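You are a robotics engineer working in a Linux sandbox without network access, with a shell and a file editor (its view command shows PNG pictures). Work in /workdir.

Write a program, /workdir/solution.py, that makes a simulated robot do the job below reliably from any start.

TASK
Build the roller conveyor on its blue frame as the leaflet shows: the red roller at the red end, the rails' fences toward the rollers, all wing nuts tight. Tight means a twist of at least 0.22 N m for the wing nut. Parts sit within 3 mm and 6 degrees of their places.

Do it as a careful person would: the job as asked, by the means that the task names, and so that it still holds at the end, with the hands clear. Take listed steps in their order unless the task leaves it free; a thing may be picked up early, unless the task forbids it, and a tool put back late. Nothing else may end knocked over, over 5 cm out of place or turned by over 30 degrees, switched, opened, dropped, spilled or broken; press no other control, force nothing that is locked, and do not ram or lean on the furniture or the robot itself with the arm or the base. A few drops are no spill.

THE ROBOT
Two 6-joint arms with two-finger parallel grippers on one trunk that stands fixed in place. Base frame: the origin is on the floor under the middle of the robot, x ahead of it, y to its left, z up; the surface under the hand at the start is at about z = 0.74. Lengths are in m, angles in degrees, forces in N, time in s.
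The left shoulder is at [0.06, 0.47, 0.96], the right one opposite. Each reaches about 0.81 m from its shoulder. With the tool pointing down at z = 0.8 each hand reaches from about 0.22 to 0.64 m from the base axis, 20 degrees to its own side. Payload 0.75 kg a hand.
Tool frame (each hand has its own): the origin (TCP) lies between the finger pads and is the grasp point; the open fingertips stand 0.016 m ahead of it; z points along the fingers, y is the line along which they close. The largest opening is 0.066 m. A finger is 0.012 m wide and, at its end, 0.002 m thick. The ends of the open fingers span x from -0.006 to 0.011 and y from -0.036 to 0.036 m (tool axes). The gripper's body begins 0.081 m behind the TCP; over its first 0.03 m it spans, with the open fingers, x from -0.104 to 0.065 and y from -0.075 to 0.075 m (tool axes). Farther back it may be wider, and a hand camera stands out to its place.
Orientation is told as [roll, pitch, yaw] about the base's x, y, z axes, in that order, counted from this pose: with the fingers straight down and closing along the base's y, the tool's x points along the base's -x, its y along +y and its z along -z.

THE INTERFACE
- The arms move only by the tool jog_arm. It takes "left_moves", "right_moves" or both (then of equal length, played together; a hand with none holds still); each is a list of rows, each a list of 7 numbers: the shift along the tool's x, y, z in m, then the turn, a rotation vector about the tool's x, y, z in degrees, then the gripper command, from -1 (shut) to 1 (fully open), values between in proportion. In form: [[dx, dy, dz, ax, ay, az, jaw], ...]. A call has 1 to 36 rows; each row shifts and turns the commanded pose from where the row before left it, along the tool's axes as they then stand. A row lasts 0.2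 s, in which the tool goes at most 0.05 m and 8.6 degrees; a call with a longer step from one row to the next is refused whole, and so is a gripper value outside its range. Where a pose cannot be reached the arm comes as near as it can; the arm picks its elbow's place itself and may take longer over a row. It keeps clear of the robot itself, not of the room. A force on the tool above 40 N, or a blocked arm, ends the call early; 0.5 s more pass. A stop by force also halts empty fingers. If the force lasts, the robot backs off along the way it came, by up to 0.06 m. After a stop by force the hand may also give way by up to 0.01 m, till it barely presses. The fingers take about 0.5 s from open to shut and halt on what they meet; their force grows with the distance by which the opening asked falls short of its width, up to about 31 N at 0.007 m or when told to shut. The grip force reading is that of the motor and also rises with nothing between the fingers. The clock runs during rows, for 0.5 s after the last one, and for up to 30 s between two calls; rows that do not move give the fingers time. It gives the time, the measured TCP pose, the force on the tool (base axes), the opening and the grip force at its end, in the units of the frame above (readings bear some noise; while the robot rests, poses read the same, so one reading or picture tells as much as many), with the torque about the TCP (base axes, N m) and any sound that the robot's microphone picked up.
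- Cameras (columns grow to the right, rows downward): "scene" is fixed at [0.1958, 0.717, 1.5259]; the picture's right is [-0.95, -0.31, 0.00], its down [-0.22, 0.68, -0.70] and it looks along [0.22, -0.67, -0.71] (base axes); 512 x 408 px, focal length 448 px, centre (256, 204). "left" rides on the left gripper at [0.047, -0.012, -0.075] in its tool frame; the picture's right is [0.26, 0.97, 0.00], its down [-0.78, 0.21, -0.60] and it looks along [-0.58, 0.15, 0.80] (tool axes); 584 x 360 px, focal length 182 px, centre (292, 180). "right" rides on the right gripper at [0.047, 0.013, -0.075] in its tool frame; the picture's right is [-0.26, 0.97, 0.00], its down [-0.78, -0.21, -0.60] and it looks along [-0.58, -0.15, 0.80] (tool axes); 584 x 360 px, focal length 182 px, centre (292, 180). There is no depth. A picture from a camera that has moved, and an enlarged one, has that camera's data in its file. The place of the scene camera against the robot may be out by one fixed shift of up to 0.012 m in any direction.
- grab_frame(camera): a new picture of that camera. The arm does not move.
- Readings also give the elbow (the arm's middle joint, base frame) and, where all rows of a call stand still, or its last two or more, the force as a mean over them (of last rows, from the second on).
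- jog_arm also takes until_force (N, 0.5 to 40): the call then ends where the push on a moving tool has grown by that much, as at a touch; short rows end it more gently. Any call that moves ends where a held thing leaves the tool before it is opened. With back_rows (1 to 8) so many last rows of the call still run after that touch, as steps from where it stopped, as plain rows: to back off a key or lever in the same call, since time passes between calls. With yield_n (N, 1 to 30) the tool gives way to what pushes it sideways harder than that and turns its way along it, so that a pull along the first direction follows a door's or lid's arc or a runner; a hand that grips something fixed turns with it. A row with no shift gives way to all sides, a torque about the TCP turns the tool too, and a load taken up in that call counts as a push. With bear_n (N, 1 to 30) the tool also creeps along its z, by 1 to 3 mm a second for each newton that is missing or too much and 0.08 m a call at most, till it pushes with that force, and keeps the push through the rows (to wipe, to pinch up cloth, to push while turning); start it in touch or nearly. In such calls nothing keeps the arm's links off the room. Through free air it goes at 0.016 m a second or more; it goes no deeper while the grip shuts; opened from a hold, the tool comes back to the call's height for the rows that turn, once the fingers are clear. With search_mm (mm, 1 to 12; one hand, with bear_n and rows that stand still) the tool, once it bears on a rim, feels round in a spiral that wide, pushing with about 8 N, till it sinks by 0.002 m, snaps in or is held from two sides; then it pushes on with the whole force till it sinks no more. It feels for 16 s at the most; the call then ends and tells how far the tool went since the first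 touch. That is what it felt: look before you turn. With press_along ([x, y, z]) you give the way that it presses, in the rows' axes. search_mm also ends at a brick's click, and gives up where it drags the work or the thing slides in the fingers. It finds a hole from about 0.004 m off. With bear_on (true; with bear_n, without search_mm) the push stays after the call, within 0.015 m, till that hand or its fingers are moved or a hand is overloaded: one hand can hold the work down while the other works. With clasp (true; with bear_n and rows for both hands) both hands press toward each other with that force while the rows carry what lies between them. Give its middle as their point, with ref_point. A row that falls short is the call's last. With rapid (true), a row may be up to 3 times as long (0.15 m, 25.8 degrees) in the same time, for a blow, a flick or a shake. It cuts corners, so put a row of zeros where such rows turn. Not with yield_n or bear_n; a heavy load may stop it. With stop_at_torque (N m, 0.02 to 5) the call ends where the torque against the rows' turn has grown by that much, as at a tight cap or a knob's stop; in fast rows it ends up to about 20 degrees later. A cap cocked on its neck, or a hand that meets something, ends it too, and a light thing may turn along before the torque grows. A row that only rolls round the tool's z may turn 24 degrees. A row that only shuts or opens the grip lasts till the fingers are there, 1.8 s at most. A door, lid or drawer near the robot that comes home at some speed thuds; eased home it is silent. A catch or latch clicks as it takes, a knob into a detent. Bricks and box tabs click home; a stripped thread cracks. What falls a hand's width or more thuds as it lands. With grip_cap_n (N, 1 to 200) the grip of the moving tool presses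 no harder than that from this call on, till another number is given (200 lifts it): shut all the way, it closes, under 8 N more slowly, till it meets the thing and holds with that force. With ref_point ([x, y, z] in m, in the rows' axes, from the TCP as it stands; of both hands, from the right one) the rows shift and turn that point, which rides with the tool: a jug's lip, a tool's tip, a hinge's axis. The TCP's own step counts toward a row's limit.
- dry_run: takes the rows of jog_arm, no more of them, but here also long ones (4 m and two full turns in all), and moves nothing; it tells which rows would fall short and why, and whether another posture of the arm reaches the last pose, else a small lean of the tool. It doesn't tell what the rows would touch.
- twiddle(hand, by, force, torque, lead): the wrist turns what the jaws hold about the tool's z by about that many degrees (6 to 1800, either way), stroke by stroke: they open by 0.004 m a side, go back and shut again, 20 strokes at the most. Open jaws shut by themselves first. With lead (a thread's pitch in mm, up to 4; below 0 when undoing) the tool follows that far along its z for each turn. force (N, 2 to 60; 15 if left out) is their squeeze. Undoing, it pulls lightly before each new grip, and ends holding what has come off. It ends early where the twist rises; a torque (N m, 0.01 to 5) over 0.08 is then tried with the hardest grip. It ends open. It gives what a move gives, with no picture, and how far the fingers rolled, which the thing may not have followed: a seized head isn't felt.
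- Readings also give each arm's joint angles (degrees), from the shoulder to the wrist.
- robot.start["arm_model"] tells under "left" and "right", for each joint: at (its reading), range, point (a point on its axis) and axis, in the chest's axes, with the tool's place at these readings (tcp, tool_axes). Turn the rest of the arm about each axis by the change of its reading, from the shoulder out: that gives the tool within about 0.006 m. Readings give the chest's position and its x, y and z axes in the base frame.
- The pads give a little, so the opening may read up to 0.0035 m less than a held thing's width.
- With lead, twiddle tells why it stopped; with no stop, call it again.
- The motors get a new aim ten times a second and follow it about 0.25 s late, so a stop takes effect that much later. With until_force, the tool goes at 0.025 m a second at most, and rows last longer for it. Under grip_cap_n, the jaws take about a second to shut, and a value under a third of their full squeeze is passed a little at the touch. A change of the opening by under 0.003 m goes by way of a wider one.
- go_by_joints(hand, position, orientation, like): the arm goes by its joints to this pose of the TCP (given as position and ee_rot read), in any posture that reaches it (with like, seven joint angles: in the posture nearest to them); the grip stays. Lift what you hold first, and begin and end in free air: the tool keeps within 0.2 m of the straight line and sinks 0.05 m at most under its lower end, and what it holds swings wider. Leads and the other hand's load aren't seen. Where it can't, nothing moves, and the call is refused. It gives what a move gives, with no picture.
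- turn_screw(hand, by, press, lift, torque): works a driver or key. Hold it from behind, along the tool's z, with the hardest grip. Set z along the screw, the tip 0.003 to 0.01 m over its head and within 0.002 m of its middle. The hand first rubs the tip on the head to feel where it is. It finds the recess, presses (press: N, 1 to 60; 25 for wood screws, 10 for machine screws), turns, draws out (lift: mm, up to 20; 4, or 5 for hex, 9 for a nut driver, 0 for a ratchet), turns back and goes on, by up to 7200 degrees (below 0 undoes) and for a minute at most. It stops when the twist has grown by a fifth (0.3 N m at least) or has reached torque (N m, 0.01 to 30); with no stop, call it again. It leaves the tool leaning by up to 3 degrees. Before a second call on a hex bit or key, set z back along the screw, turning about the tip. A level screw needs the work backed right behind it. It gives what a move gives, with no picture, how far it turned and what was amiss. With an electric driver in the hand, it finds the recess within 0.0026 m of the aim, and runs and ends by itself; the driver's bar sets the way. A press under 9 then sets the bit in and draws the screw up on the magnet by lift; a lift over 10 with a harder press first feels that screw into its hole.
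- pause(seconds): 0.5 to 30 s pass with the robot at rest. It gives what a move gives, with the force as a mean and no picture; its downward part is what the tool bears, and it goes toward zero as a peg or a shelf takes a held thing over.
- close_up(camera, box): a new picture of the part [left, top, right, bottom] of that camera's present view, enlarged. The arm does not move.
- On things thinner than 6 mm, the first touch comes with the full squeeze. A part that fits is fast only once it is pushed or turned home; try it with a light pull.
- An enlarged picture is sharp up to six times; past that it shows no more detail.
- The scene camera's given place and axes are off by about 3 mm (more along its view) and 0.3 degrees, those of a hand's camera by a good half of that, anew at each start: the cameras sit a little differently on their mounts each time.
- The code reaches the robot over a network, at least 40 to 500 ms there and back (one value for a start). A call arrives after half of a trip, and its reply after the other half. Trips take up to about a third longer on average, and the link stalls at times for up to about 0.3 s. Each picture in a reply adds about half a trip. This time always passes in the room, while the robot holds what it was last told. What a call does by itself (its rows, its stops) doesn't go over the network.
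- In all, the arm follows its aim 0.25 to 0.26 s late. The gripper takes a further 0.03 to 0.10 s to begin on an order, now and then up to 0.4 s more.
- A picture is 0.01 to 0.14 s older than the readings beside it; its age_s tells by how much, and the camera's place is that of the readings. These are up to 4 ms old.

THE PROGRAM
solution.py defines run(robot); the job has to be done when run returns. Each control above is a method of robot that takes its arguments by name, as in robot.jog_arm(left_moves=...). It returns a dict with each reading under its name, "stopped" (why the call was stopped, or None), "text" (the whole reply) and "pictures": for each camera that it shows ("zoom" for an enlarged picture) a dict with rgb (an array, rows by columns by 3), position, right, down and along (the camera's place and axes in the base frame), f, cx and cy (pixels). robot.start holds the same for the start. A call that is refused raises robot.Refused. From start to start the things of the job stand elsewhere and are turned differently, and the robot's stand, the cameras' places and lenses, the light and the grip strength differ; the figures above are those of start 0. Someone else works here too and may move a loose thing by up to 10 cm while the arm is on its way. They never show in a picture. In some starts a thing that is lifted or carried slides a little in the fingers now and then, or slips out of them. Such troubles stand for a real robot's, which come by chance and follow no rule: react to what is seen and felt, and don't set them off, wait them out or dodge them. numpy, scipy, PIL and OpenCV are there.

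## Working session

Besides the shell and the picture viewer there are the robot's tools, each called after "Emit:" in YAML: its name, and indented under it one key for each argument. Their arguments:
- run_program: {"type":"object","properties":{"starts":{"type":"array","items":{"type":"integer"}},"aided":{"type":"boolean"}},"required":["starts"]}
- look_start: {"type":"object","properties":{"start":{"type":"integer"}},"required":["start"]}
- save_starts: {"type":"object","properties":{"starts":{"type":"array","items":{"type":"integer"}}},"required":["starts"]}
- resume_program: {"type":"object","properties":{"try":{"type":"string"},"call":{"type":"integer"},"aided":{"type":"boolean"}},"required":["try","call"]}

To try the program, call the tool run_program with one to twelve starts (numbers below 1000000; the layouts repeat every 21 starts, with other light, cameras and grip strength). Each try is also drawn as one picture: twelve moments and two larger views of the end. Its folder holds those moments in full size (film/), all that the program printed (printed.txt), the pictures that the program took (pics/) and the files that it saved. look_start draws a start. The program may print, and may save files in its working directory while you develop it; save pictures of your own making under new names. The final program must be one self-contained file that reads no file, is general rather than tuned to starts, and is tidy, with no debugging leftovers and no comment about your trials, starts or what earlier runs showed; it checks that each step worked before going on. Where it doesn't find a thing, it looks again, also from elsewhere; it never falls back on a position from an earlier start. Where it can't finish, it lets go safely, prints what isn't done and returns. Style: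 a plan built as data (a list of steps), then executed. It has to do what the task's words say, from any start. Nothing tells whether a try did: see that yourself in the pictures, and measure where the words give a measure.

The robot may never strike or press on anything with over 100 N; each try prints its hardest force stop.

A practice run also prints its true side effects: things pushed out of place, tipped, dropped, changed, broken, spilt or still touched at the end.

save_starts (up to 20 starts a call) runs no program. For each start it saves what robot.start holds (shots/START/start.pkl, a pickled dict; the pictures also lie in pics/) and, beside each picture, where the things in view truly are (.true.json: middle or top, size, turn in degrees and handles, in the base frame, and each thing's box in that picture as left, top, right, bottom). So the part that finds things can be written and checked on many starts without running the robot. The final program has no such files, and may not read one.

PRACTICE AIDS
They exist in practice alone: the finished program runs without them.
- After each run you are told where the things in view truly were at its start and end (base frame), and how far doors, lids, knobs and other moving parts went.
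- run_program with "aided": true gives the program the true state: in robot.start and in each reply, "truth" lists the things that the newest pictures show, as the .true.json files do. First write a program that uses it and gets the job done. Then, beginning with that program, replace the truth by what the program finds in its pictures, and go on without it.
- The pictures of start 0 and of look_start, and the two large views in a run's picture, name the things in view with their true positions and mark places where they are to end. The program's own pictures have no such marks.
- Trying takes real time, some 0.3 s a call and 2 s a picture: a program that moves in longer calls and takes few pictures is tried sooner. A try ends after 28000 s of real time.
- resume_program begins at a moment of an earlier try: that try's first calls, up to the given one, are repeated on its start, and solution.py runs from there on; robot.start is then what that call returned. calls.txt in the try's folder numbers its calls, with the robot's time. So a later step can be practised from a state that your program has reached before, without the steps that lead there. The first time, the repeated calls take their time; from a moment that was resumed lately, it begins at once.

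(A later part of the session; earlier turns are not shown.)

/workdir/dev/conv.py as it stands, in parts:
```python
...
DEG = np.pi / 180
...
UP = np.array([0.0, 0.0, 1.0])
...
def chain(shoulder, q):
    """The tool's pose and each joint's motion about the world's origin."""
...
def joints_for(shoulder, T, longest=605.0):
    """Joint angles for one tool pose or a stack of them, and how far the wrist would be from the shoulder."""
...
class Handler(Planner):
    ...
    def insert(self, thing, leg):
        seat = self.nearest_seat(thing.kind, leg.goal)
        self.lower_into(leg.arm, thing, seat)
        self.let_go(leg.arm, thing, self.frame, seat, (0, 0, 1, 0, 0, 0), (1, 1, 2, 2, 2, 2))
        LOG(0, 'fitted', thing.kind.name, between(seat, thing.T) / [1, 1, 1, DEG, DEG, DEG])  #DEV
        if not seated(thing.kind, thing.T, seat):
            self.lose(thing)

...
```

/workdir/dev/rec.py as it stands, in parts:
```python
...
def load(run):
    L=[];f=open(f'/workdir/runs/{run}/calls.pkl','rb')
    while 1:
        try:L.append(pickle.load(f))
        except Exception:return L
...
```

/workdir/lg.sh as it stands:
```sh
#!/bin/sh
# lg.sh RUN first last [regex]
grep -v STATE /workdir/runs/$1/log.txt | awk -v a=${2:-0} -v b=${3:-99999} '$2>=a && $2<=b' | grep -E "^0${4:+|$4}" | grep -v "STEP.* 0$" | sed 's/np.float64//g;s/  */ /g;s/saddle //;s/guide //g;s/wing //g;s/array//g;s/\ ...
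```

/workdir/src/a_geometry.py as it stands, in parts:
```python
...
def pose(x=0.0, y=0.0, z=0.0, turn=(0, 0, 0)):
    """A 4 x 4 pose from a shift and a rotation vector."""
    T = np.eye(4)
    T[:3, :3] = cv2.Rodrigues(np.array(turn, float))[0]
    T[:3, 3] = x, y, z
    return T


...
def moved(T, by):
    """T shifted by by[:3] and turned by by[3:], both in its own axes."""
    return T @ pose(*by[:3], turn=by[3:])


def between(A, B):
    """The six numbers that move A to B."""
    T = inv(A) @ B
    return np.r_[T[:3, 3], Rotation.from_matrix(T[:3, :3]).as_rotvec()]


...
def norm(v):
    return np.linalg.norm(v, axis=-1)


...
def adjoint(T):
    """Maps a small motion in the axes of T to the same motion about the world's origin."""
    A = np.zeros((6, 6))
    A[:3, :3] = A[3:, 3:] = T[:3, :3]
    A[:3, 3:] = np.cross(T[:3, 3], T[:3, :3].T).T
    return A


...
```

```bash
cd /workdir && export OMP_NUM_THREADS=1 && cat > /tmp/lead.py <<'E'
import sys;sys.path.insert(0,'/workdir/dev')
from harness import *
from rec import *
def P(r,a):
    T=pose(*np.array(r[a+'_position'])*1000);T[:3,:3]=Rotation.from_euler('xyz',r[a+'_ee_rot'],degrees=True).as_matrix()*[-1,1,-1];return T
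for run,a,lo,hi in (('021_start6','right',174,179),('021_start6','right',241,245),('021_start8','left',1024,1028),('020_start9','right',156,162)):
    L=load(run);C=P(L[0][3],a);print(run)
    for e in L:
        if e[0]=='jog_arm' and a+'_moves' in e[2]:
            for r in e[2][a+'_moves']:C=moved(C,np.array(r[:6])*[1000,1000,1000,DEG,DEG,DEG])
            if e[3]['stopped']:C=P(e[3],a)
            if lo<=e[1]<=hi:M=P(e[3],a);print(e[1],(C-M)[:3,3],norm((C-M)[:3,3]).round(),between(M,C)[3:]/DEG,np.array(e[2][a+'_moves'][0])*[1e3,1e3,1e3,1,1,1,1])
E
python /tmp/lead.py; sed -n 178,183p runs/021_start6/calls.txt | cut -c1-300; ./lg.sh 021_start2 1200 2000 'slid '
```

```text
021_start6
174 [-46.73  33.47   2.75] 58.0 [-2.01 -0.82 -4.31] [-5.9   7.82  1.74 -0.15  0.03 -0.67 -1.  ]
175 [-49.98  35.93   2.49] 62.0 [-2.1  -1.01 -4.76] [-4.96  7.79  1.48 -0.16  0.03 -0.73 -1.  ]
176 [-55.51  37.64   2.6 ] 67.0 [-2.63 -0.61 -5.26] [-2.81  7.83  1.26 -0.11  0.02 -0.52 -1.  ]
177 [-54.42  35.14   2.59] 65.0 [-2.55 -0.7  -5.41] [-1.98  7.88  0.69 -0.12  0.02 -0.53 -1.  ]
178 [-50.8   30.27   2.66] 59.0 [-2.36 -0.51 -4.95] [ 1.84  8.14 -0.01 -0.05  0.01 -0.23 -1.  ]
179 [-44.55  24.74   2.74] 51.0 [-2.04 -0.52 -4.34] [ 4.19  8.34 -0.64  0.07 -0.01  0.31 -1.  ]
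021_start6
241 [-66.42  29.74  -6.23] 73.0 [-2.87 -0.03 -5.52] [-3.    7.83  0.97 -0.01  0.03 -0.5  -1.  ]
242 [-65.06  28.08  -6.19] 71.0 [-2.77 -0.02 -5.76] [-1.8   7.88  0.76 -0.01  0.02 -0.34 -1.  ]
243 [-63.81  24.21  -6.15] 69.0 [-2.58  0.19 -5.6 ] [ 1.14  8.08  0.38 -0.01  0.01 -0.25 -1.  ]
244 [-57.99  19.41  -6.16] 61.0 [-2.55  0.35 -4.63] [ 3.34  8.23  0.26  0.   -0.    0.06 -1.  ]
245 [-51.05  15.22  -5.97] 54.0 [-2.73  0.32 -3.88] [ 4.43  8.3   0.32  0.02 -0.04  0.75 -1.  ]
021_start8
1024 [-94.85 -11.37  -8.54] 96.0 [3.22 0.56 8.45] [-0.08 -2.43  0.09 -0.   -0.01  0.14 -1.  ]
1025 [-97.07 -11.25  -8.72] 98.0 [3.22 0.55 8.59] [-0.08 -2.33  0.1  -0.   -0.01  0.14 -1.  ]
1026 [-99.3  -11.13  -8.91] 100.0 [3.22 0.54 8.74] [-0.08 -2.23  0.1  -0.   -0.01  0.14 -1.  ]
1027 [-101.42  -11.02   -9.1 ] 102.0 [3.22 0.53 8.88] [-0.09 -2.23  0.1  -0.   -0.01  0.14 -1.  ]
1028 [-103.45  -10.9    -9.28] 104.0 [3.12 0.53 9.02] [-0.09 -2.13  0.1  -0.   -0.01  0.14 -1.  ]
020_start9
156 [-63.16  38.98   2.  ] 74.0 [-2.67 -1.37 -5.73] [-4.23  7.44  0.21 -0.07 -0.01 -0.53 -1.  ]
157 [-64.59  38.72   2.36] 75.0 [-2.96 -1.59 -5.78] [-3.06  7.6  -0.07 -0.06 -0.01 -0.46 -1.  ]
158 [-61.28  35.4    2.57] 71.0 [-2.74 -1.47 -5.61] [-1.31  7.89 -0.37 -0.03 -0.   -0.22 -1.  ]
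159 [-53.03  29.28   2.86] 61.0 [-2.44 -1.33 -4.77] [ 1.82  8.45 -0.59  0.01  0.    0.05 -1.  ]
160 [-46.05  23.31   3.16] 52.0 [-2.23 -1.1  -3.79] [ 4.58  8.93 -1.08  0.07  0.01  0.59 -1.  ]
161 [-41.06  18.49   3.5 ] 45.0 [-2.26 -0.98 -3.17] [ 4.52  8.86 -1.11  0.1   0.02  0.82 -1.  ]
162 [-37.7   15.08   3.91] 41.0 [-2.02 -0.56 -2.75] [ 4.3   2.88 -1.04  0.08  0.01  0.63 -1.  ]
178 290.9 s jog_arm
179 292.3 s jog_arm
180 294.8 s jog_arm
181 299.0 s jog_arm
182 299.4 s close_up
183 310.1 s jog_arm
1218 2235s twists [0 0.34 0.41 0.57 0.58]
1222 2240s tight 10 64.32
1233 2263s slide 131.32 left 0.09
1234 2264s slid [0.36 -0.3 -0.09] [-10.0, 12.3, 0.3] [0.5 0.65 0.32] 2.60
1235 2266s slid [0.29 -0.49 -0.31] [-13.8, 15.8, 2.3] [1.11 1.21 0.75] 2.60
1236 2267s slid [0.36 -0.8 -0.14] [-19.1, 19.1, 5.5] [1.78 1.66 0.77] 2.50
1237 2268s slid [0.42 -1.2 -0.17] [-24.2, 23.3, 9.0] [2.46 2.2 0.78] 2.80
1238 2270s slid [0.41 -1.77 -0.56] [-28.2, 26.0, 9.0] [2.94 2.62 0.7 ] 2.90
1239 2271s slid [3.28 -6.51 -1.64] [-28.1, 20.6, 6.9] [3.11 2.53 0.57] 2.70
1240 2272s slid [4.1 -7.45 -1.45] [-27.5, 14.8, 2.6] [3.51 2.05 0.49] 2.70
1241 2274s slid [15.48 -9.45 -1.53] [-19.9, 2.4, -1.0] [2.5 0.25 -0.03] 2.70
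1242 2275s slid [18.59 -6.56 -1.28] [-17.1, -4.5, -4.6] [2.74 0.35 0.55] 2.70
1243 2276s slid [30.99 3.57 -1.01] [-15.7, 0.4, -10.6] [2.9 0.73 0.01] 3.10
1244 2278s slid [47.29 12.41 -0.77] [-21.9, 9.4, -5.9] [2.91 1.85 -1.24] 4.20
1245 2279s slid [60.96 -0.98 -0.61] [-19.2, 9.2, -7.9] [2.09 1.42 -0.92] 2.90
1246 2280s slid [62.48 -2.57 -0.64] [-25.1, 13.6, -6.0] [2.8 2.11 -0.36] 2.70
1247 2282s slid [71.84 -4.69 -0.36] [-21.0, 7.3, -9.0] [2.48 1.44 -0.65] 2.60
1248 2283s slid [87.63 7.16 -0.02] [-20.2, 11.7, -8.7] [2.79 1.9 -0.63] 3.70
1249 2284s slid [97.96 0.65 -0.12] [-20.8, 11.4, -7.7] [2.47 1.85 -0.64] 2.70
1250 2286s slid [101.96 -3.31 0.11] [-23.7, 12.3, -7.9] [2.65 2.08 -0.55] 2.70
1251 2287s slid [103.21 -4.51 0.12] [-27.5, 14.0, -7.5] [3.18 2.57 0.03] 2.70
1252 2288s slid [111.92 -6.52 0.45] [-25.0, 9.3, -9.2] [2.98 1.83 0.03] 2.90
1253 2290s slid [125.88 4.14 0.47] [-22.3, 10.4, -8.6] [2.99 2.23 -0.14] 2.90
1254 2291s slid [132.6 0.88 0.83] [-25.9, 14.7, -6.9] [2.97 2.36 -0.27] 3.00
1258 2299s frame at [512.89 67.41 -0.39 -0.03 -0.28 -1.16]
```

```bash
cd /workdir && export OMP_NUM_THREADS=1 && cat > /tmp/lead.py <<'E'
import sys;sys.path.insert(0,'/workdir/dev')
from harness import *
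from rec import *
def P(r,a):
    T=pose(*np.array(r[a+'_position'])*1000-740*UP);T[:3,:3]=Rotation.from_euler('xyz',r[a+'_ee_rot'],degrees=True).as_matrix()*[-1,1,-1];return T
for run,a in (('021_start6','right'),('021_start8','left'),('021_start2','left'),('021_start14','right')):
    L=load(run);C=P(L[0][3],a);sh=np.array([60,470 if a=='left' else -470,220]);D=[];Q=[]
    for e in L:
        if e[0]=='jog_arm' and a+'_moves' in e[2]:
            for r in e[2][a+'_moves']:C=moved(C,np.array(r[:6])*[1000,1000,1000,DEG,DEG,DEG])
            M=P(e[3],a)
            if e[3]['stopped']:C=M;continue
            q=joints_for(sh,M)[0];J=adjoint(pose(*-M[:3,3]))@chain(sh,q)[1]
            D.append(joints_for(sh,C)[0]-q);Q.append(-J.T@np.r_[e[3][a+'_ft_force'],np.array(e[3][a+'_moment'])*1000])
    D=np.array(D);Q=np.array(Q);o=[]
    for j in range(6):
        k=np.polyfit(Q[:,j],D[:,j],1);o.append((1e-3/k[0],k[1]/DEG,np.std(D[:,j]-np.polyval(k,Q[:,j]))/DEG))
    print(run,'K Nm/rad, sag, resid');print(np.array(o).T)
E
python /tmp/lead.py
```

```text
021_start6 K Nm/rad, sag, resid
[[  80.79  373.7   330.73   59.85 1155.47   28.03]
 [   0.04   -0.41    0.57   -0.12   -0.52   -0.  ]
 [   0.35    0.68    0.46    0.5     0.39    0.35]]
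021_start8 K Nm/rad, sag, resid
[[ 57.41 350.09 263.24  53.78 582.76  16.15]
 [ -1.22  -0.77   1.5    0.12  -0.72  -0.65]
 [  2.74   1.71   2.86   0.58   1.48   1.06]]
021_start2 K Nm/rad, sag, resid
[[ 80.37 411.65 303.91  74.59 613.1   17.34]
 [ -0.1   -0.41   0.54   0.06  -0.39   0.14]
 [  0.27   0.67   0.59   0.4    0.47   0.47]]
021_start14 K Nm/rad, sag, resid
[[  83.65  471.87  480.98   77.01 1053.82   18.07]
 [   0.09   -0.75    0.7     0.32   -0.5     0.09]
 [   0.33    0.7     0.63    0.44    0.45    0.37]]
```

```bash
cd /workdir && echo 14; ./lg.sh 021_start14 | grep -B3 -A2 "TROUBLE\|BLOCKED" | head -40; ./lg.sh 021_start14 1385 1450 'see|ident|gripped' | tail -32; for s in 16 19; do echo $s; ./lg.sh 021_start$s | grep -m1 -B9 "TROUBLE"; done; grep -h "tight [0-9]" runs/021*/log.txt | awk '{printf "%s ",$6}'
```

```text
14
343 497s pick bush [593 -226 0] right cost 0.85 lean 5 w 14 to [342 9 32]
372 543s fitted bush [0.08 -0.19 0.48 0.04 -0.23 -0.18]
372 543s pick bush [647 -220 0] right cost 1.91 lean 25 w 14 to [482 11 32]
402 584s BLOCKED [-3.47 -2.92 -28.34]
416 599s BLOCKED [-0.96 -0.07 -21.92]
434 618s BLOCKED [-0.74 -3.58 -24.4 ]
457 644s BLOCKED [-1.61 -3.37 -27.64]
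478 666s BLOCKED [-0.69 -0.11 -22.28]
479 668s TROUBLE the bush does not go in
479 668s STEP 7 set a bush into its notch 1
489 687s pick bush [652 -218 1] right cost 1.94 lean 25 w 14 to [482 10 32]
529 742s fitted bush [-0.51 0.17 0.38 -0 -0.18 -0.13]
529 742s pick bush [673 -354 0] right cost 1.50 lean 20 w 14 to [342 79 31]
560 788s BLOCKED [-0.91 -1.35 -22.87]
575 803s BLOCKED [-1.76 -3.24 -31.79]
593 822s BLOCKED [-0.58 -1.64 -23.36]
613 848s fitted bush [0.28 -0.43 0.67 0.08 -0.29 -0.33]
613 848s pick bush [717 -283 0] right cost 4.10 lean 30 w 14 to [426 42 0]
--
763 1135s pick red roller [454 244 35] left cost 0.64 lean 5 w 40 to [426 6 20]
780 1166s pick red roller [427 5 20] right cost 0.52 lean 16 w 40 to [552 -228 20]
803 1209s pick steel roller [383 234 35] left cost 0.92 lean 10 w 40 to [414 -60 49]
830 1252s BLOCKED [-3.2 1.69 -6.22]
844 1266s BLOCKED [-1.95 1.47 -11.51]
866 1292s fitted steel roller [-2.04 0.94 -0.41 0.07 -0.57 0.02]
866 1292s pick steel roller [525 255 35] left cost 0.18 lean 0 w 40 to [414 10 49]
--
1364 2140s tight 10 63.58
1364 2140s pick nut [537 -300 0] right cost 0.02 lean 0 w 16 to [534 -300 0]
1381 2170s pick nut [536 -300 0] right cost 0.01 lean 0 w 16 to [534 -300 0]
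1389 2182s TROUBLE the nut has slipped out
1389 2182s STEP 22 screw a nut tight at the red end 1
1396 2193s pick nut [534 -282 13] right cost 3.46 lean 1 w 37 to [534 -282 8]
1402 2208s TROUBLE the nut is not where it was thought to be
1402 2208s STEP 22 screw a nut tight at the red end 2
1408 2218s pick nut [528 -296 9] right cost 4.73 lean 21 w 37 to [498 -300 5]
1418 2237s TROUBLE the nut is not where it was thought to be
1418 2237s STEP 22 screw a nut tight at the red end 3
1424 2246s pick nut [519 -345 8] right cost 5.22 lean 18 w 37 to [516 -336 5]
1448 2288s TROUBLE the nut is not where it was thought to be
1389 2182s TROUBLE the nut has slipped out
1389 2182s STEP 22 screw a nut tight at the red end 1
1393 2190s see frame q 0.75 sh 0.73 chi 5 [-0.6 -0.2 -1 ] [-0 -0.3 0.2]
1395 2193s see frame q 0.67 sh 0.12 chi 1 [0.9 0.5 0.4] [0 0 -0]
1396 2193s identify nut [535.63 -285.82 12.56] up [0 0.83 -0.56] [0.72 0.73 0.82] sh 1.00 other 0.32 126
1396 2193s pick nut [534 -282 13] right cost 3.46 lean 1 w 37 to [534 -282 8]
1398 2202s see nut q 0.76 sh 1.00 chi 0 [-0 0 -0.2] [-0 -0.2 0.1]
1400 2205s see nut q 0.70 sh 1.00 chi 0 [0 0.2 -0.2] [-0 0 -0]
1401 2207s gripped 0.10 26.50
1402 2208s TROUBLE the nut is not where it was thought to be
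1402 2208s STEP 22 screw a nut tight at the red end 2
1405 2215s see frame q 0.77 sh 0.81 chi 2 [0.3 -0.4 -0.2] [-0.2 -0.2 -0.2]
1407 2218s see frame q 0.75 sh 0.13 chi 2 [1.1 0.1 -0 ] [-0 0 -0.1]
1408 2218s identify nut [528.28 -295.68 8.81] up [-0.2 0.98 0.07] [0.69 0.7 0.75] sh 1.00 other 0.46 126
1408 2218s pick nut [528 -296 9] right cost 4.73 lean 21 w 37 to [498 -300 5]
1410 2227s see nut q 0.71 sh 1.00 chi 0 [-0.1 -0.5 -0.5] [-0.2 -0.1 -0.7]
1414 2232s see nut q 0.73 sh 1.00 chi 0 [0.1 -0.1 -0 ] [-0.2 -0 0.2]
1417 2236s gripped 0.00 24.70
1418 2237s TROUBLE the nut is not where it was thought to be
1418 2237s STEP 22 screw a nut tight at the red end 3
1421 2242s see frame q 0.78 sh 0.81 chi 1 [-0.1 -0.1 0 ] [-0.1 -0.1 -0 ]
1423 2246s see frame q 0.67 sh 0.14 chi 3 [1.6 -0 -0.1] [-0 -0 -0.1]
1424 2246s identify nut [516.36 -334.8 8.1 ] up [0.26 0.97 0 ] [0.77 0.77 0.78] sh 1.00 other 0.28 126
1424 2246s pick nut [519 -345 8] right cost 5.22 lean 18 w 37 to [516 -336 5]
1426 2254s see nut q 0.67 sh 1.00 chi 1 [0.2 0.1 -0.7] [-0.1 -0.5 -0 ]
1428 2256s see nut q 0.64 sh 1.00 chi 1 [-0 0.3 0.3] [-0 -0.1 -0 ]
1439 2270s gripped 37.60 33.20
1441 2272s see nut q 0.78 sh 0.95 chi 1 [0.1 0.6 -0.4] [-0.5 -0.6 -2.2]
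1443 2280s see nut q 0.82 sh 0.95 chi 0 [0 -0.1 -0 ] [-0 0.3 -0 ]
1448 2288s see nut q 0.26 sh 1.00 chi 7 [-0.1 4.3 -3 ] [0 -0.5 -0.7]
1448 2288s see nut q 0.26 sh 1.00 chi 2 [-0.2 3.8 -3.7] [-0.1 -1.2 -1.4]
1448 2288s TROUBLE the nut is not where it was thought to be
16
791 1309s BLOCKED [-3.3 -1.37 -18.45]
807 1331s BLOCKED [-3.12 1.56 -18.89]
828 1362s fitted rail [0.22 0.07 2.18 -0 0.08 -0.2 ]
828 1362s draw 0 strain [0] [0] []
828 1362s pick nut [463 311 -0] left cost 0.16 lean 5 w 16 to [462 312 0]
845 1391s pick nut [459 312 -0] left cost 0.17 lean 5 w 16 to [462 312 0]
862 1416s pick nut [462 312 0] left cost 0.16 lean 5 w 16 to [462 312 0]
880 1443s pick nut [460 313 0] left cost 0.16 lean 5 w 16 to [462 312 0]
897 1468s pick nut [462 312 0] left cost 0.16 lean 5 w 16 to [462 312 0]
912 1491s TROUBLE no nut can be brought to its place
19
1033 1571s started [0.11 -0.08 -2.93] rose 0.14 [-2.5, 4.9, -2.0] in tool [-0.31 -0.11 18.71]
1115 1709s twists [0 0.29 0.45 0.56 0.46 0.64 0.63]
1119 1714s tight 10 64.30
1119 1714s draw 0 strain [0.38] [0] []
1119 1714s pick nut [425 -172 -0] right cost 0.16 lean 5 w 16 to [426 -174 0]
1138 1747s pick nut [429 -172 0] right cost 0.17 lean 5 w 16 to [426 -174 0]
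1154 1770s pick nut [427 -174 0] right cost 0.16 lean 5 w 16 to [426 -174 0]
1172 1795s pick nut [427 -175 0] right cost 0.10 lean 0 w 16 to [426 -174 0]
1187 1817s pick nut [427 -174 0] right cost 0.16 lean 5 w 16 to [426 -174 0]
1204 1841s TROUBLE no nut can be brought to its place
63.84 63.98 63.58 63.35 64.30 62.74 63.72 63.56 64.32 63.54 63.37 63.60 63.48 
```

```bash
cd /workdir && ls && wc -l src/*.py && cat build.sh
```

```text
build.sh
dev
lg.sh
mont.py
pics
runs
shots
solution.py
src
start0
stats.py
  221 src/a_geometry.py
   76 src/b_parts.py
   75 src/c_belief.py
  201 src/d_arm.py
  169 src/e_vision.py
  235 src/f_bench.py
  142 src/g_moves.py
  151 src/h_plan.py
  221 src/i_hands.py
  166 src/j_job.py
 1657 total
#!/bin/sh
cd /workdir/src && cat [a-z]_*.py > /workdir/dev/conv.py && grep -v '#DEV' /workdir/dev/conv.py > /workdir/dev/final.py
```

```bash
cd /workdir && cat src/a_*.py src/b_*.py
```

```text
"""Builds the roller conveyor on its blue frame with two arms and their hand cameras.

Lengths are in mm and angles in radians. Places are in the base frame, with z = 0 on the table.
"""
from collections import namedtuple
from itertools import product

import cv2
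import numpy as np
from scipy.spatial import ConvexHull
from scipy.spatial.transform import Rotation

DEG = np.pi / 180
TABLE_Z = 740.0
UP = np.array([0.0, 0.0, 1.0])


class Trouble(Exception):
    """Something did not work out; the step that met it may be tried again."""


# ---------------------------------------------------------------- poses

def pose(x=0.0, y=0.0, z=0.0, turn=(0, 0, 0)):
    """A 4 x 4 pose from a shift and a rotation vector."""
    T = np.eye(4)
    T[:3, :3] = cv2.Rodrigues(np.array(turn, float))[0]
    T[:3, 3] = x, y, z
    return T


def rx(angle):
    return pose(turn=(angle, 0, 0))


def ry(angle):
    return pose(turn=(0, angle, 0))


def rz(angle):
    return pose(turn=(0, 0, angle))


def inv(T):
    back = np.eye(4)
    back[:3, :3] = T[:3, :3].T
    back[:3, 3] = -T[:3, 3] @ T[:3, :3]
    return back


def apply(T, points):
    return np.asarray(points) @ T[:3, :3].T + T[:3, 3]


def moved(T, by):
    """T shifted by by[:3] and turned by by[3:], both in its own axes."""
    return T @ pose(*by[:3], turn=by[3:])


def between(A, B):
    """The six numbers that move A to B."""
    T = inv(A) @ B
    return np.r_[T[:3, 3], Rotation.from_matrix(T[:3, :3]).as_rotvec()]


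def raised(T, height):
    return pose(z=height) @ T


def norm(v):
    return np.linalg.norm(v, axis=-1)


def unit(v):
    return v / (norm(v)[..., None] + 1e-12)


def swing(a, b):
    """The shortest turn that takes direction a to direction b."""
    axis = np.cross(a, b)
    return pose(turn=unit(axis) * np.arctan2(norm(axis), np.dot(a, b)))


def adjoint(T):
    """Maps a small motion in the axes of T to the same motion about the world's origin."""
    A = np.zeros((6, 6))
    A[:3, :3] = A[3:, 3:] = T[:3, :3]
    A[:3, 3:] = np.cross(T[:3, 3], T[:3, :3].T).T
    return A


def ramp(value, zero, one):
    return np.clip((value - zero) / (one - zero), 0, 1)


# ---------------------------------------------------------------- shapes

class Shape:
    """A union of convex solids, with sample points along its edges and along rims that are drawn on it."""

    def __init__(self, solids, spacing, rims=(), exact_above=-np.inf, rounding=0.1):
        self.solids, self.rounding = [np.array(solid, float) for solid in solids], rounding
        self.corners = np.vstack(self.solids)
        self.middle = (self.corners.min(0) + self.corners.max(0)) / 2
        self.radius = norm(self.corners - self.middle).max()
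        self.planes, rows = [], []
        for solid in self.solids:
            hull = ConvexHull(solid)
            self.planes.append(np.hsplit(np.unique(hull.equations.round(6), axis=0), [3]))
            for (i, k), j in np.ndenumerate(hull.neighbors):
                n1, n2 = hull.equations[[i, j], :3]
                if j > i and n1 @ n2 < 0.9995:
                    a, b = solid[np.delete(hull.simplices[i], k)]
                    count = max(1, round(norm(b - a) / spacing))
                    rows += [(a + (b - a) * (m + 0.5) / count, unit(b - a), n1, n2) for m in range(count)]
        for rim in map(np.array, rims):
            face = unit(np.cross(rim[1] - rim[0], rim[2] - rim[1]))
            rows += [((a + b) / 2, unit(b - a), face, face) for a, b in zip(rim, np.roll(rim, 1, 0))]
        rows = np.array([row for row in rows if row[0][2] > exact_above])
        for face in (2, 3):
            rows = rows[self.distance(rows[:, 0] + 0.2 * rows[:, face]) > 0.05]
        self.points, self.along, self.face1, self.face2 = rows.transpose(1, 0, 2)
        self.outposts = self.points[np.unique((self.points / 4).round(), axis=0, return_index=True)[1]]
        bend = (self.face1 * self.face2).sum(1)
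        self.sharp = (bend < 0.6) | (bend > 0.9999)

    def distance(self, points):
        """A lower bound of each point's distance from the shape; below zero inside it."""
        return np.min([(normals @ points.T + offsets).max(0) for normals, offsets in self.planes], 0)

    def hides(self, points, eye, grown):
        """Which points lie behind the shape, made thicker by `grown`, as seen from the eye."""
        rays, hidden = (eye - points).T, np.zeros(len(points), bool)
        for normals, offsets in self.planes:
            height = normals @ eye + offsets[:, 0] - grown
            nearness = normals / height[:, None] @ rays
            hidden |= nearness[height > 0].min(0, initial=np.inf) > nearness[height < 0].max(0, initial=1)
        return hidden


BOTH = (-1, 1)
NOTCH_X, NOTCH_YS = 69.9, (-105, -35, 35, 105)
STUD_X, STUD_Y, STUD_TOP = 76.0, 148.0, 77.5
FRAME_TOP, RAIL_THICKNESS = 60.0, 3.0
FRAME_HALF_X, FRAME_HALF_Y = 88.0, 160.0


def box(xs, ys, zs):
    return list(product(xs, ys, zs))


def about(middle, half):
    return middle - half, middle + half


def ring(radius, z, count=24, x=0, y=0):
    return [(x + radius * np.cos(a), y + radius * np.sin(a), z) for a in np.arange(count) * 2 * np.pi / count]


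def frame_shape():
    """x runs across the conveyor and y along it, with the red end at -y."""
    solids = [box(about(0, STUD_X), about(end * 147.9, 9.9), (7.7, 27.5)) for end in BOTH]
    for side, end in product(BOTH, BOTH):
        x, y = side * 75.8, end * 147.9
        solids.append(box(about(x, 11.65), about(y, 11.35), (2, FRAME_TOP - 0.15)))
        stud = (16, side * STUD_X, end * STUD_Y)
        solids.append(ring(4, 58, *stud) + ring(4, STUD_TOP - 1, *stud) + ring(3.2, STUD_TOP, *stud))
    cuts = [-137] + [y for notch in NOTCH_YS for y in about(notch, 9.4)] + [137]
    for x in about(0, NOTCH_X):
        solids.append(box(about(x, 2.5), about(0, 137), (12.5, 36)))
        for a, b in zip(cuts[::2], cuts[1::2]):
            solids.append(box(about(x, 2.5), (a, b), (35, 58)) + box(about(x, 1.8), (a + 0.7, b - 0.7), [FRAME_TOP]))
    return Shape(solids, 3)


def bush_shape():
    """x runs along the side plate that it sits on, y along the axle."""
    solids = []
    for ys, half, z0 in (((-7, -3.15), 12.85, 0), ((3.15, 7), 12.85, 0), ((-3.5, 3.5), 8.9, 4)):
        solids.append(box(about(0, half), ys, (z0, 13.25)))
        prong = ((4.45, z0), (half, z0), (half, 27.3), (5.55, 27.3), (4.45, 25.4))
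        solids += [[(side * x, y, z) for x, z in prong for y in ys] for side in BOTH]
    for side, start in product(BOTH, (0, 30, 60)):
        arc = [(4.45 * np.sin(a * DEG), 17.7 - 4.45 * np.cos(a * DEG)) for a in (start, start + 30)]
        solids.append([(side * x, y, z) for x, z in arc + [(5.5, 12.3)] for y in about(0, 7)])
    return Shape(solids, 1.5)


def roller_shape():
    """The axle runs along x."""
    return Shape([[(z, x, y) for x, y, z in ring(radius, -half, count) + ring(radius, half, count)]
                  for radius, half, count in ((20, 57.9, 40), (16.4, 59.6, 32), (4, 77.4, 16))], 3)


def rail_shape():
    """x runs along the rail, and the fence stands at +y."""
    solids = [box(about(0, 160), about(0, 11.85), (0, RAIL_THICKNESS)), box(about(0, 107.4), (9.25, 11.85), (0, 29.8))]
    return Shape(solids, 3, [ring(4.7, RAIL_THICKNESS, x=x) for x in about(0, STUD_Y)])


def nut_shape():
    """The wings stand out along x."""
    wing = ((6.4, 1.9), (10.3, 1.9), (19.2, 13.4), (18, 20), (12.7, 20), (6.4, 10.2))
    solids = [[(side * x, y, z) for x, z in wing for y in about(0, 1.55)] for side in BOTH]
    return Shape(solids + [ring(8.1, 0) + ring(8, 10.6)], 1.5, [ring(5, 10.6)], rounding=0.2)


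def finger_shape(side):
    """One finger in tool axes, with the gripper shut."""
    def slab(outline):
        return [(x, side * (0.07 + 0.1 * (16.6 - z) + out), z) for x, z, thick in outline for out in (0, thick)]
    waist = [(19.7, -40, 21.1), (-21.7, -40, 21.1)]
    knuckle = [(x, z, 19) for x, z, _ in ring(7.9, 0, 16, 23, -53.4)]
    return Shape([slab(waist + [(8.63, 16.6, 1.1), (-1.74, 16.6, 1.1)]),
                  slab(waist + knuckle + [(-27.3, -56, 21.1), (-27.3, -68, 21.1)])], 2, exact_above=-36)


FINGERS = [finger_shape(side) for side in BOTH]
FINGERTIP = np.array([3.45, 0, 16.6])
PALM = Shape([box((-104, 65), about(0, 75), (-130, -81)), box((35, 65), about(0, 32), (-90, -61))], 15)



# ---------------------------------------------------------------- the kit

# T: the tool's pose in the part's axes; width: of the part between the shut fingers; span: what the open fingers
# must clear; cost: how much less sure this grip is; fitting: whether the part can be put into the conveyor with it;
# spin: by how many degrees the part may turn about its own z as the fingers shut.
Grip = namedtuple("Grip", "T width span cost fitting spin")

# colour: what to search the pictures for; rests: how it can lie, the usual way first;
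# twins: the turns that leave it looking the same; entry: how far it sinks after it first meets the frame.
Kind = namedtuple("Kind", "name shape colour rests twins grips entry")

# A part's place in the conveyor, in the frame's axes.
Seat = namedtuple("Seat", "kind T")

BUSH_Z, ROLLER_Z, NUT_Z = 32.0, 49.4, FRAME_TOP + RAIL_THICKNESS
TILTS = list(range(-50, 51, 5))
ALL_ROUND = TILTS + [side * tilt for side in BOTH for tilt in (65, 80, 90, 105, 125, 135, 155)] + [180]


def grips(point, depth, yaws, width, tilts=TILTS, fitting=-1, cost=0.0, span=0.0, spin=0.0):
    """Grips with the fingertips that deep past a point, tilted about the line along which the fingers close."""
    return [Grip(pose(*point) @ rz(yaw * DEG) @ ry(np.pi + tilt * DEG) @ pose(*(depth * UP - FINGERTIP)),
                 width, max(width, span), cost, abs(tilt) <= fitting, spin) for yaw in yaws for tilt in tilts]


def lying(shape, turn):
    return raised(turn, -apply(turn, shape.corners)[:, 2].min())


def kinds():
    half_turns, far = [pose(), rz(np.pi)], [tilt for tilt in TILTS if abs(tilt) >= 30]
    frame, bush, roller, rail, nut = frame_shape(), bush_shape(), roller_shape(), rail_shape(), nut_shape()
    yield Kind("frame", frame, "blue", [pose()], [pose()], grips((-NOTCH_X, 0, 41.5), 0, (-90, 90), 5), 0)
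    yield Kind("saddle bush", bush, "grey",
               [lying(bush, turn) for turn in (pose(), rx(np.pi / 2), ry(np.pi / 2), rx(np.pi))], half_turns,
               grips((0, 0, 12.5), 3.5, [0], 14.1, ALL_ROUND, fitting=35)
               + grips((0, 0, 14), 2.5, [90], 25.8, ALL_ROUND, cost=0.2)
               + grips((0, 0, 19), 1, (-25, 0, 25), 14.1, far, cost=1.5, span=24, spin=12)
               + grips((0, 0, 19), 1, (70, 90, 110), 25.8, far, cost=1.5, span=30, spin=10), FRAME_TOP - BUSH_Z)
    for name, colour in (("steel roller", "grey"), ("red roller", "red")):
        yield Kind(name, roller, colour, [pose(z=35), pose(z=20)],
                   [turn @ rx(spin * DEG) for turn in half_turns for spin in range(-15, 16, 5)],
                   grips((0, 0, 0), 8, [0], 40, fitting=30), FRAME_TOP + 4 - ROLLER_Z)
    yield Kind("guide rail", rail, "yellow", [pose(), lying(rail, rx(-np.pi / 2))], [pose()],
               grips((0, 10.5, 12), 0, (0, 180), 3, fitting=35), STUD_TOP - FRAME_TOP)
    on_side = [rx(np.pi / 2) @ rz(side * 15 * DEG) for side in BOTH] + [rx(124 * DEG)]
    yield Kind("wing nut", nut, "grey", [lying(nut, turn) for turn in [pose()] + on_side], half_turns,
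               [Grip(rz(-14 * DEG) @ pose(z=3 + FINGERTIP[2]) @ ry(np.pi), 16, 16, 0, True, 5)]
               + grips((0, 0, 6.5), 2.5, (-14, 14), 16, cost=0.1, spin=5)
               + grips((0, 0, 13.4), 5, [90], 38, cost=0.6, spin=3)
               + grips((0, 0, 6.5), 2.5, (-38, 38), 16, far, cost=1.5, span=27, spin=15)
               + grips((0, 0, 11), 0, (75, 90, 105), 37, ALL_ROUND, cost=2, span=39, spin=8), 3.5)


FRAME, BUSH, STEEL_ROLLER, RED_ROLLER, RAIL, NUT = kinds()
FRAME_WITH_RAILS = FRAME._replace(grips=grips((10.5 - STUD_X, 0, FRAME_TOP + 12), 0, (-90, 90), 3))
NUT_GRIP = NUT.grips[0]

BUSH_SEATS = [Seat(BUSH, pose(side * NOTCH_X, y, BUSH_Z) @ rz(np.pi / 2)) for y in NOTCH_YS for side in BOTH]
STEEL_SEATS = [Seat(STEEL_ROLLER, pose(0, y, ROLLER_Z)) for y in NOTCH_YS[1:]]
RED_SEAT = Seat(RED_ROLLER, pose(0, NOTCH_YS[0], ROLLER_Z))
RAIL_SEATS = [Seat(RAIL, pose(-side * STUD_X, 0, FRAME_TOP) @ rz(-side * np.pi / 2)) for side in BOTH]
RED_END_NUTS, BLUE_END_NUTS = ([Seat(NUT, pose(-side * STUD_X, end * STUD_Y, NUT_Z)) for side in BOTH] for end in BOTH)
SEATS = BUSH_SEATS + STEEL_SEATS + [RED_SEAT] + RAIL_SEATS + BLUE_END_NUTS + RED_END_NUTS
KIT = [FRAME] + [RAIL] * 2 + [RED_ROLLER] + [STEEL_ROLLER] * 3 + [BUSH] * 8 + [NUT] * 4


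def seated(kind, T, seat):
    """Whether a part at T sits in that place. A nut may be anywhere on its stud, and a roller turned about its axle."""
    T = inv(seat) @ T
    if kind is NUT:
        return norm(T[:2, 3]) < 8 and abs(T[2, 3]) < STUD_TOP - NUT_Z and T[2, 2] > 0.99
    upright = T[2, 2] > np.cos(5 * DEG) or kind.shape is RED_ROLLER.shape
    return norm(T[:3, 3]) < 2.7 and upright and max((T @ twin)[0, 0] for twin in kind.twins) > np.cos(5 * DEG)
```

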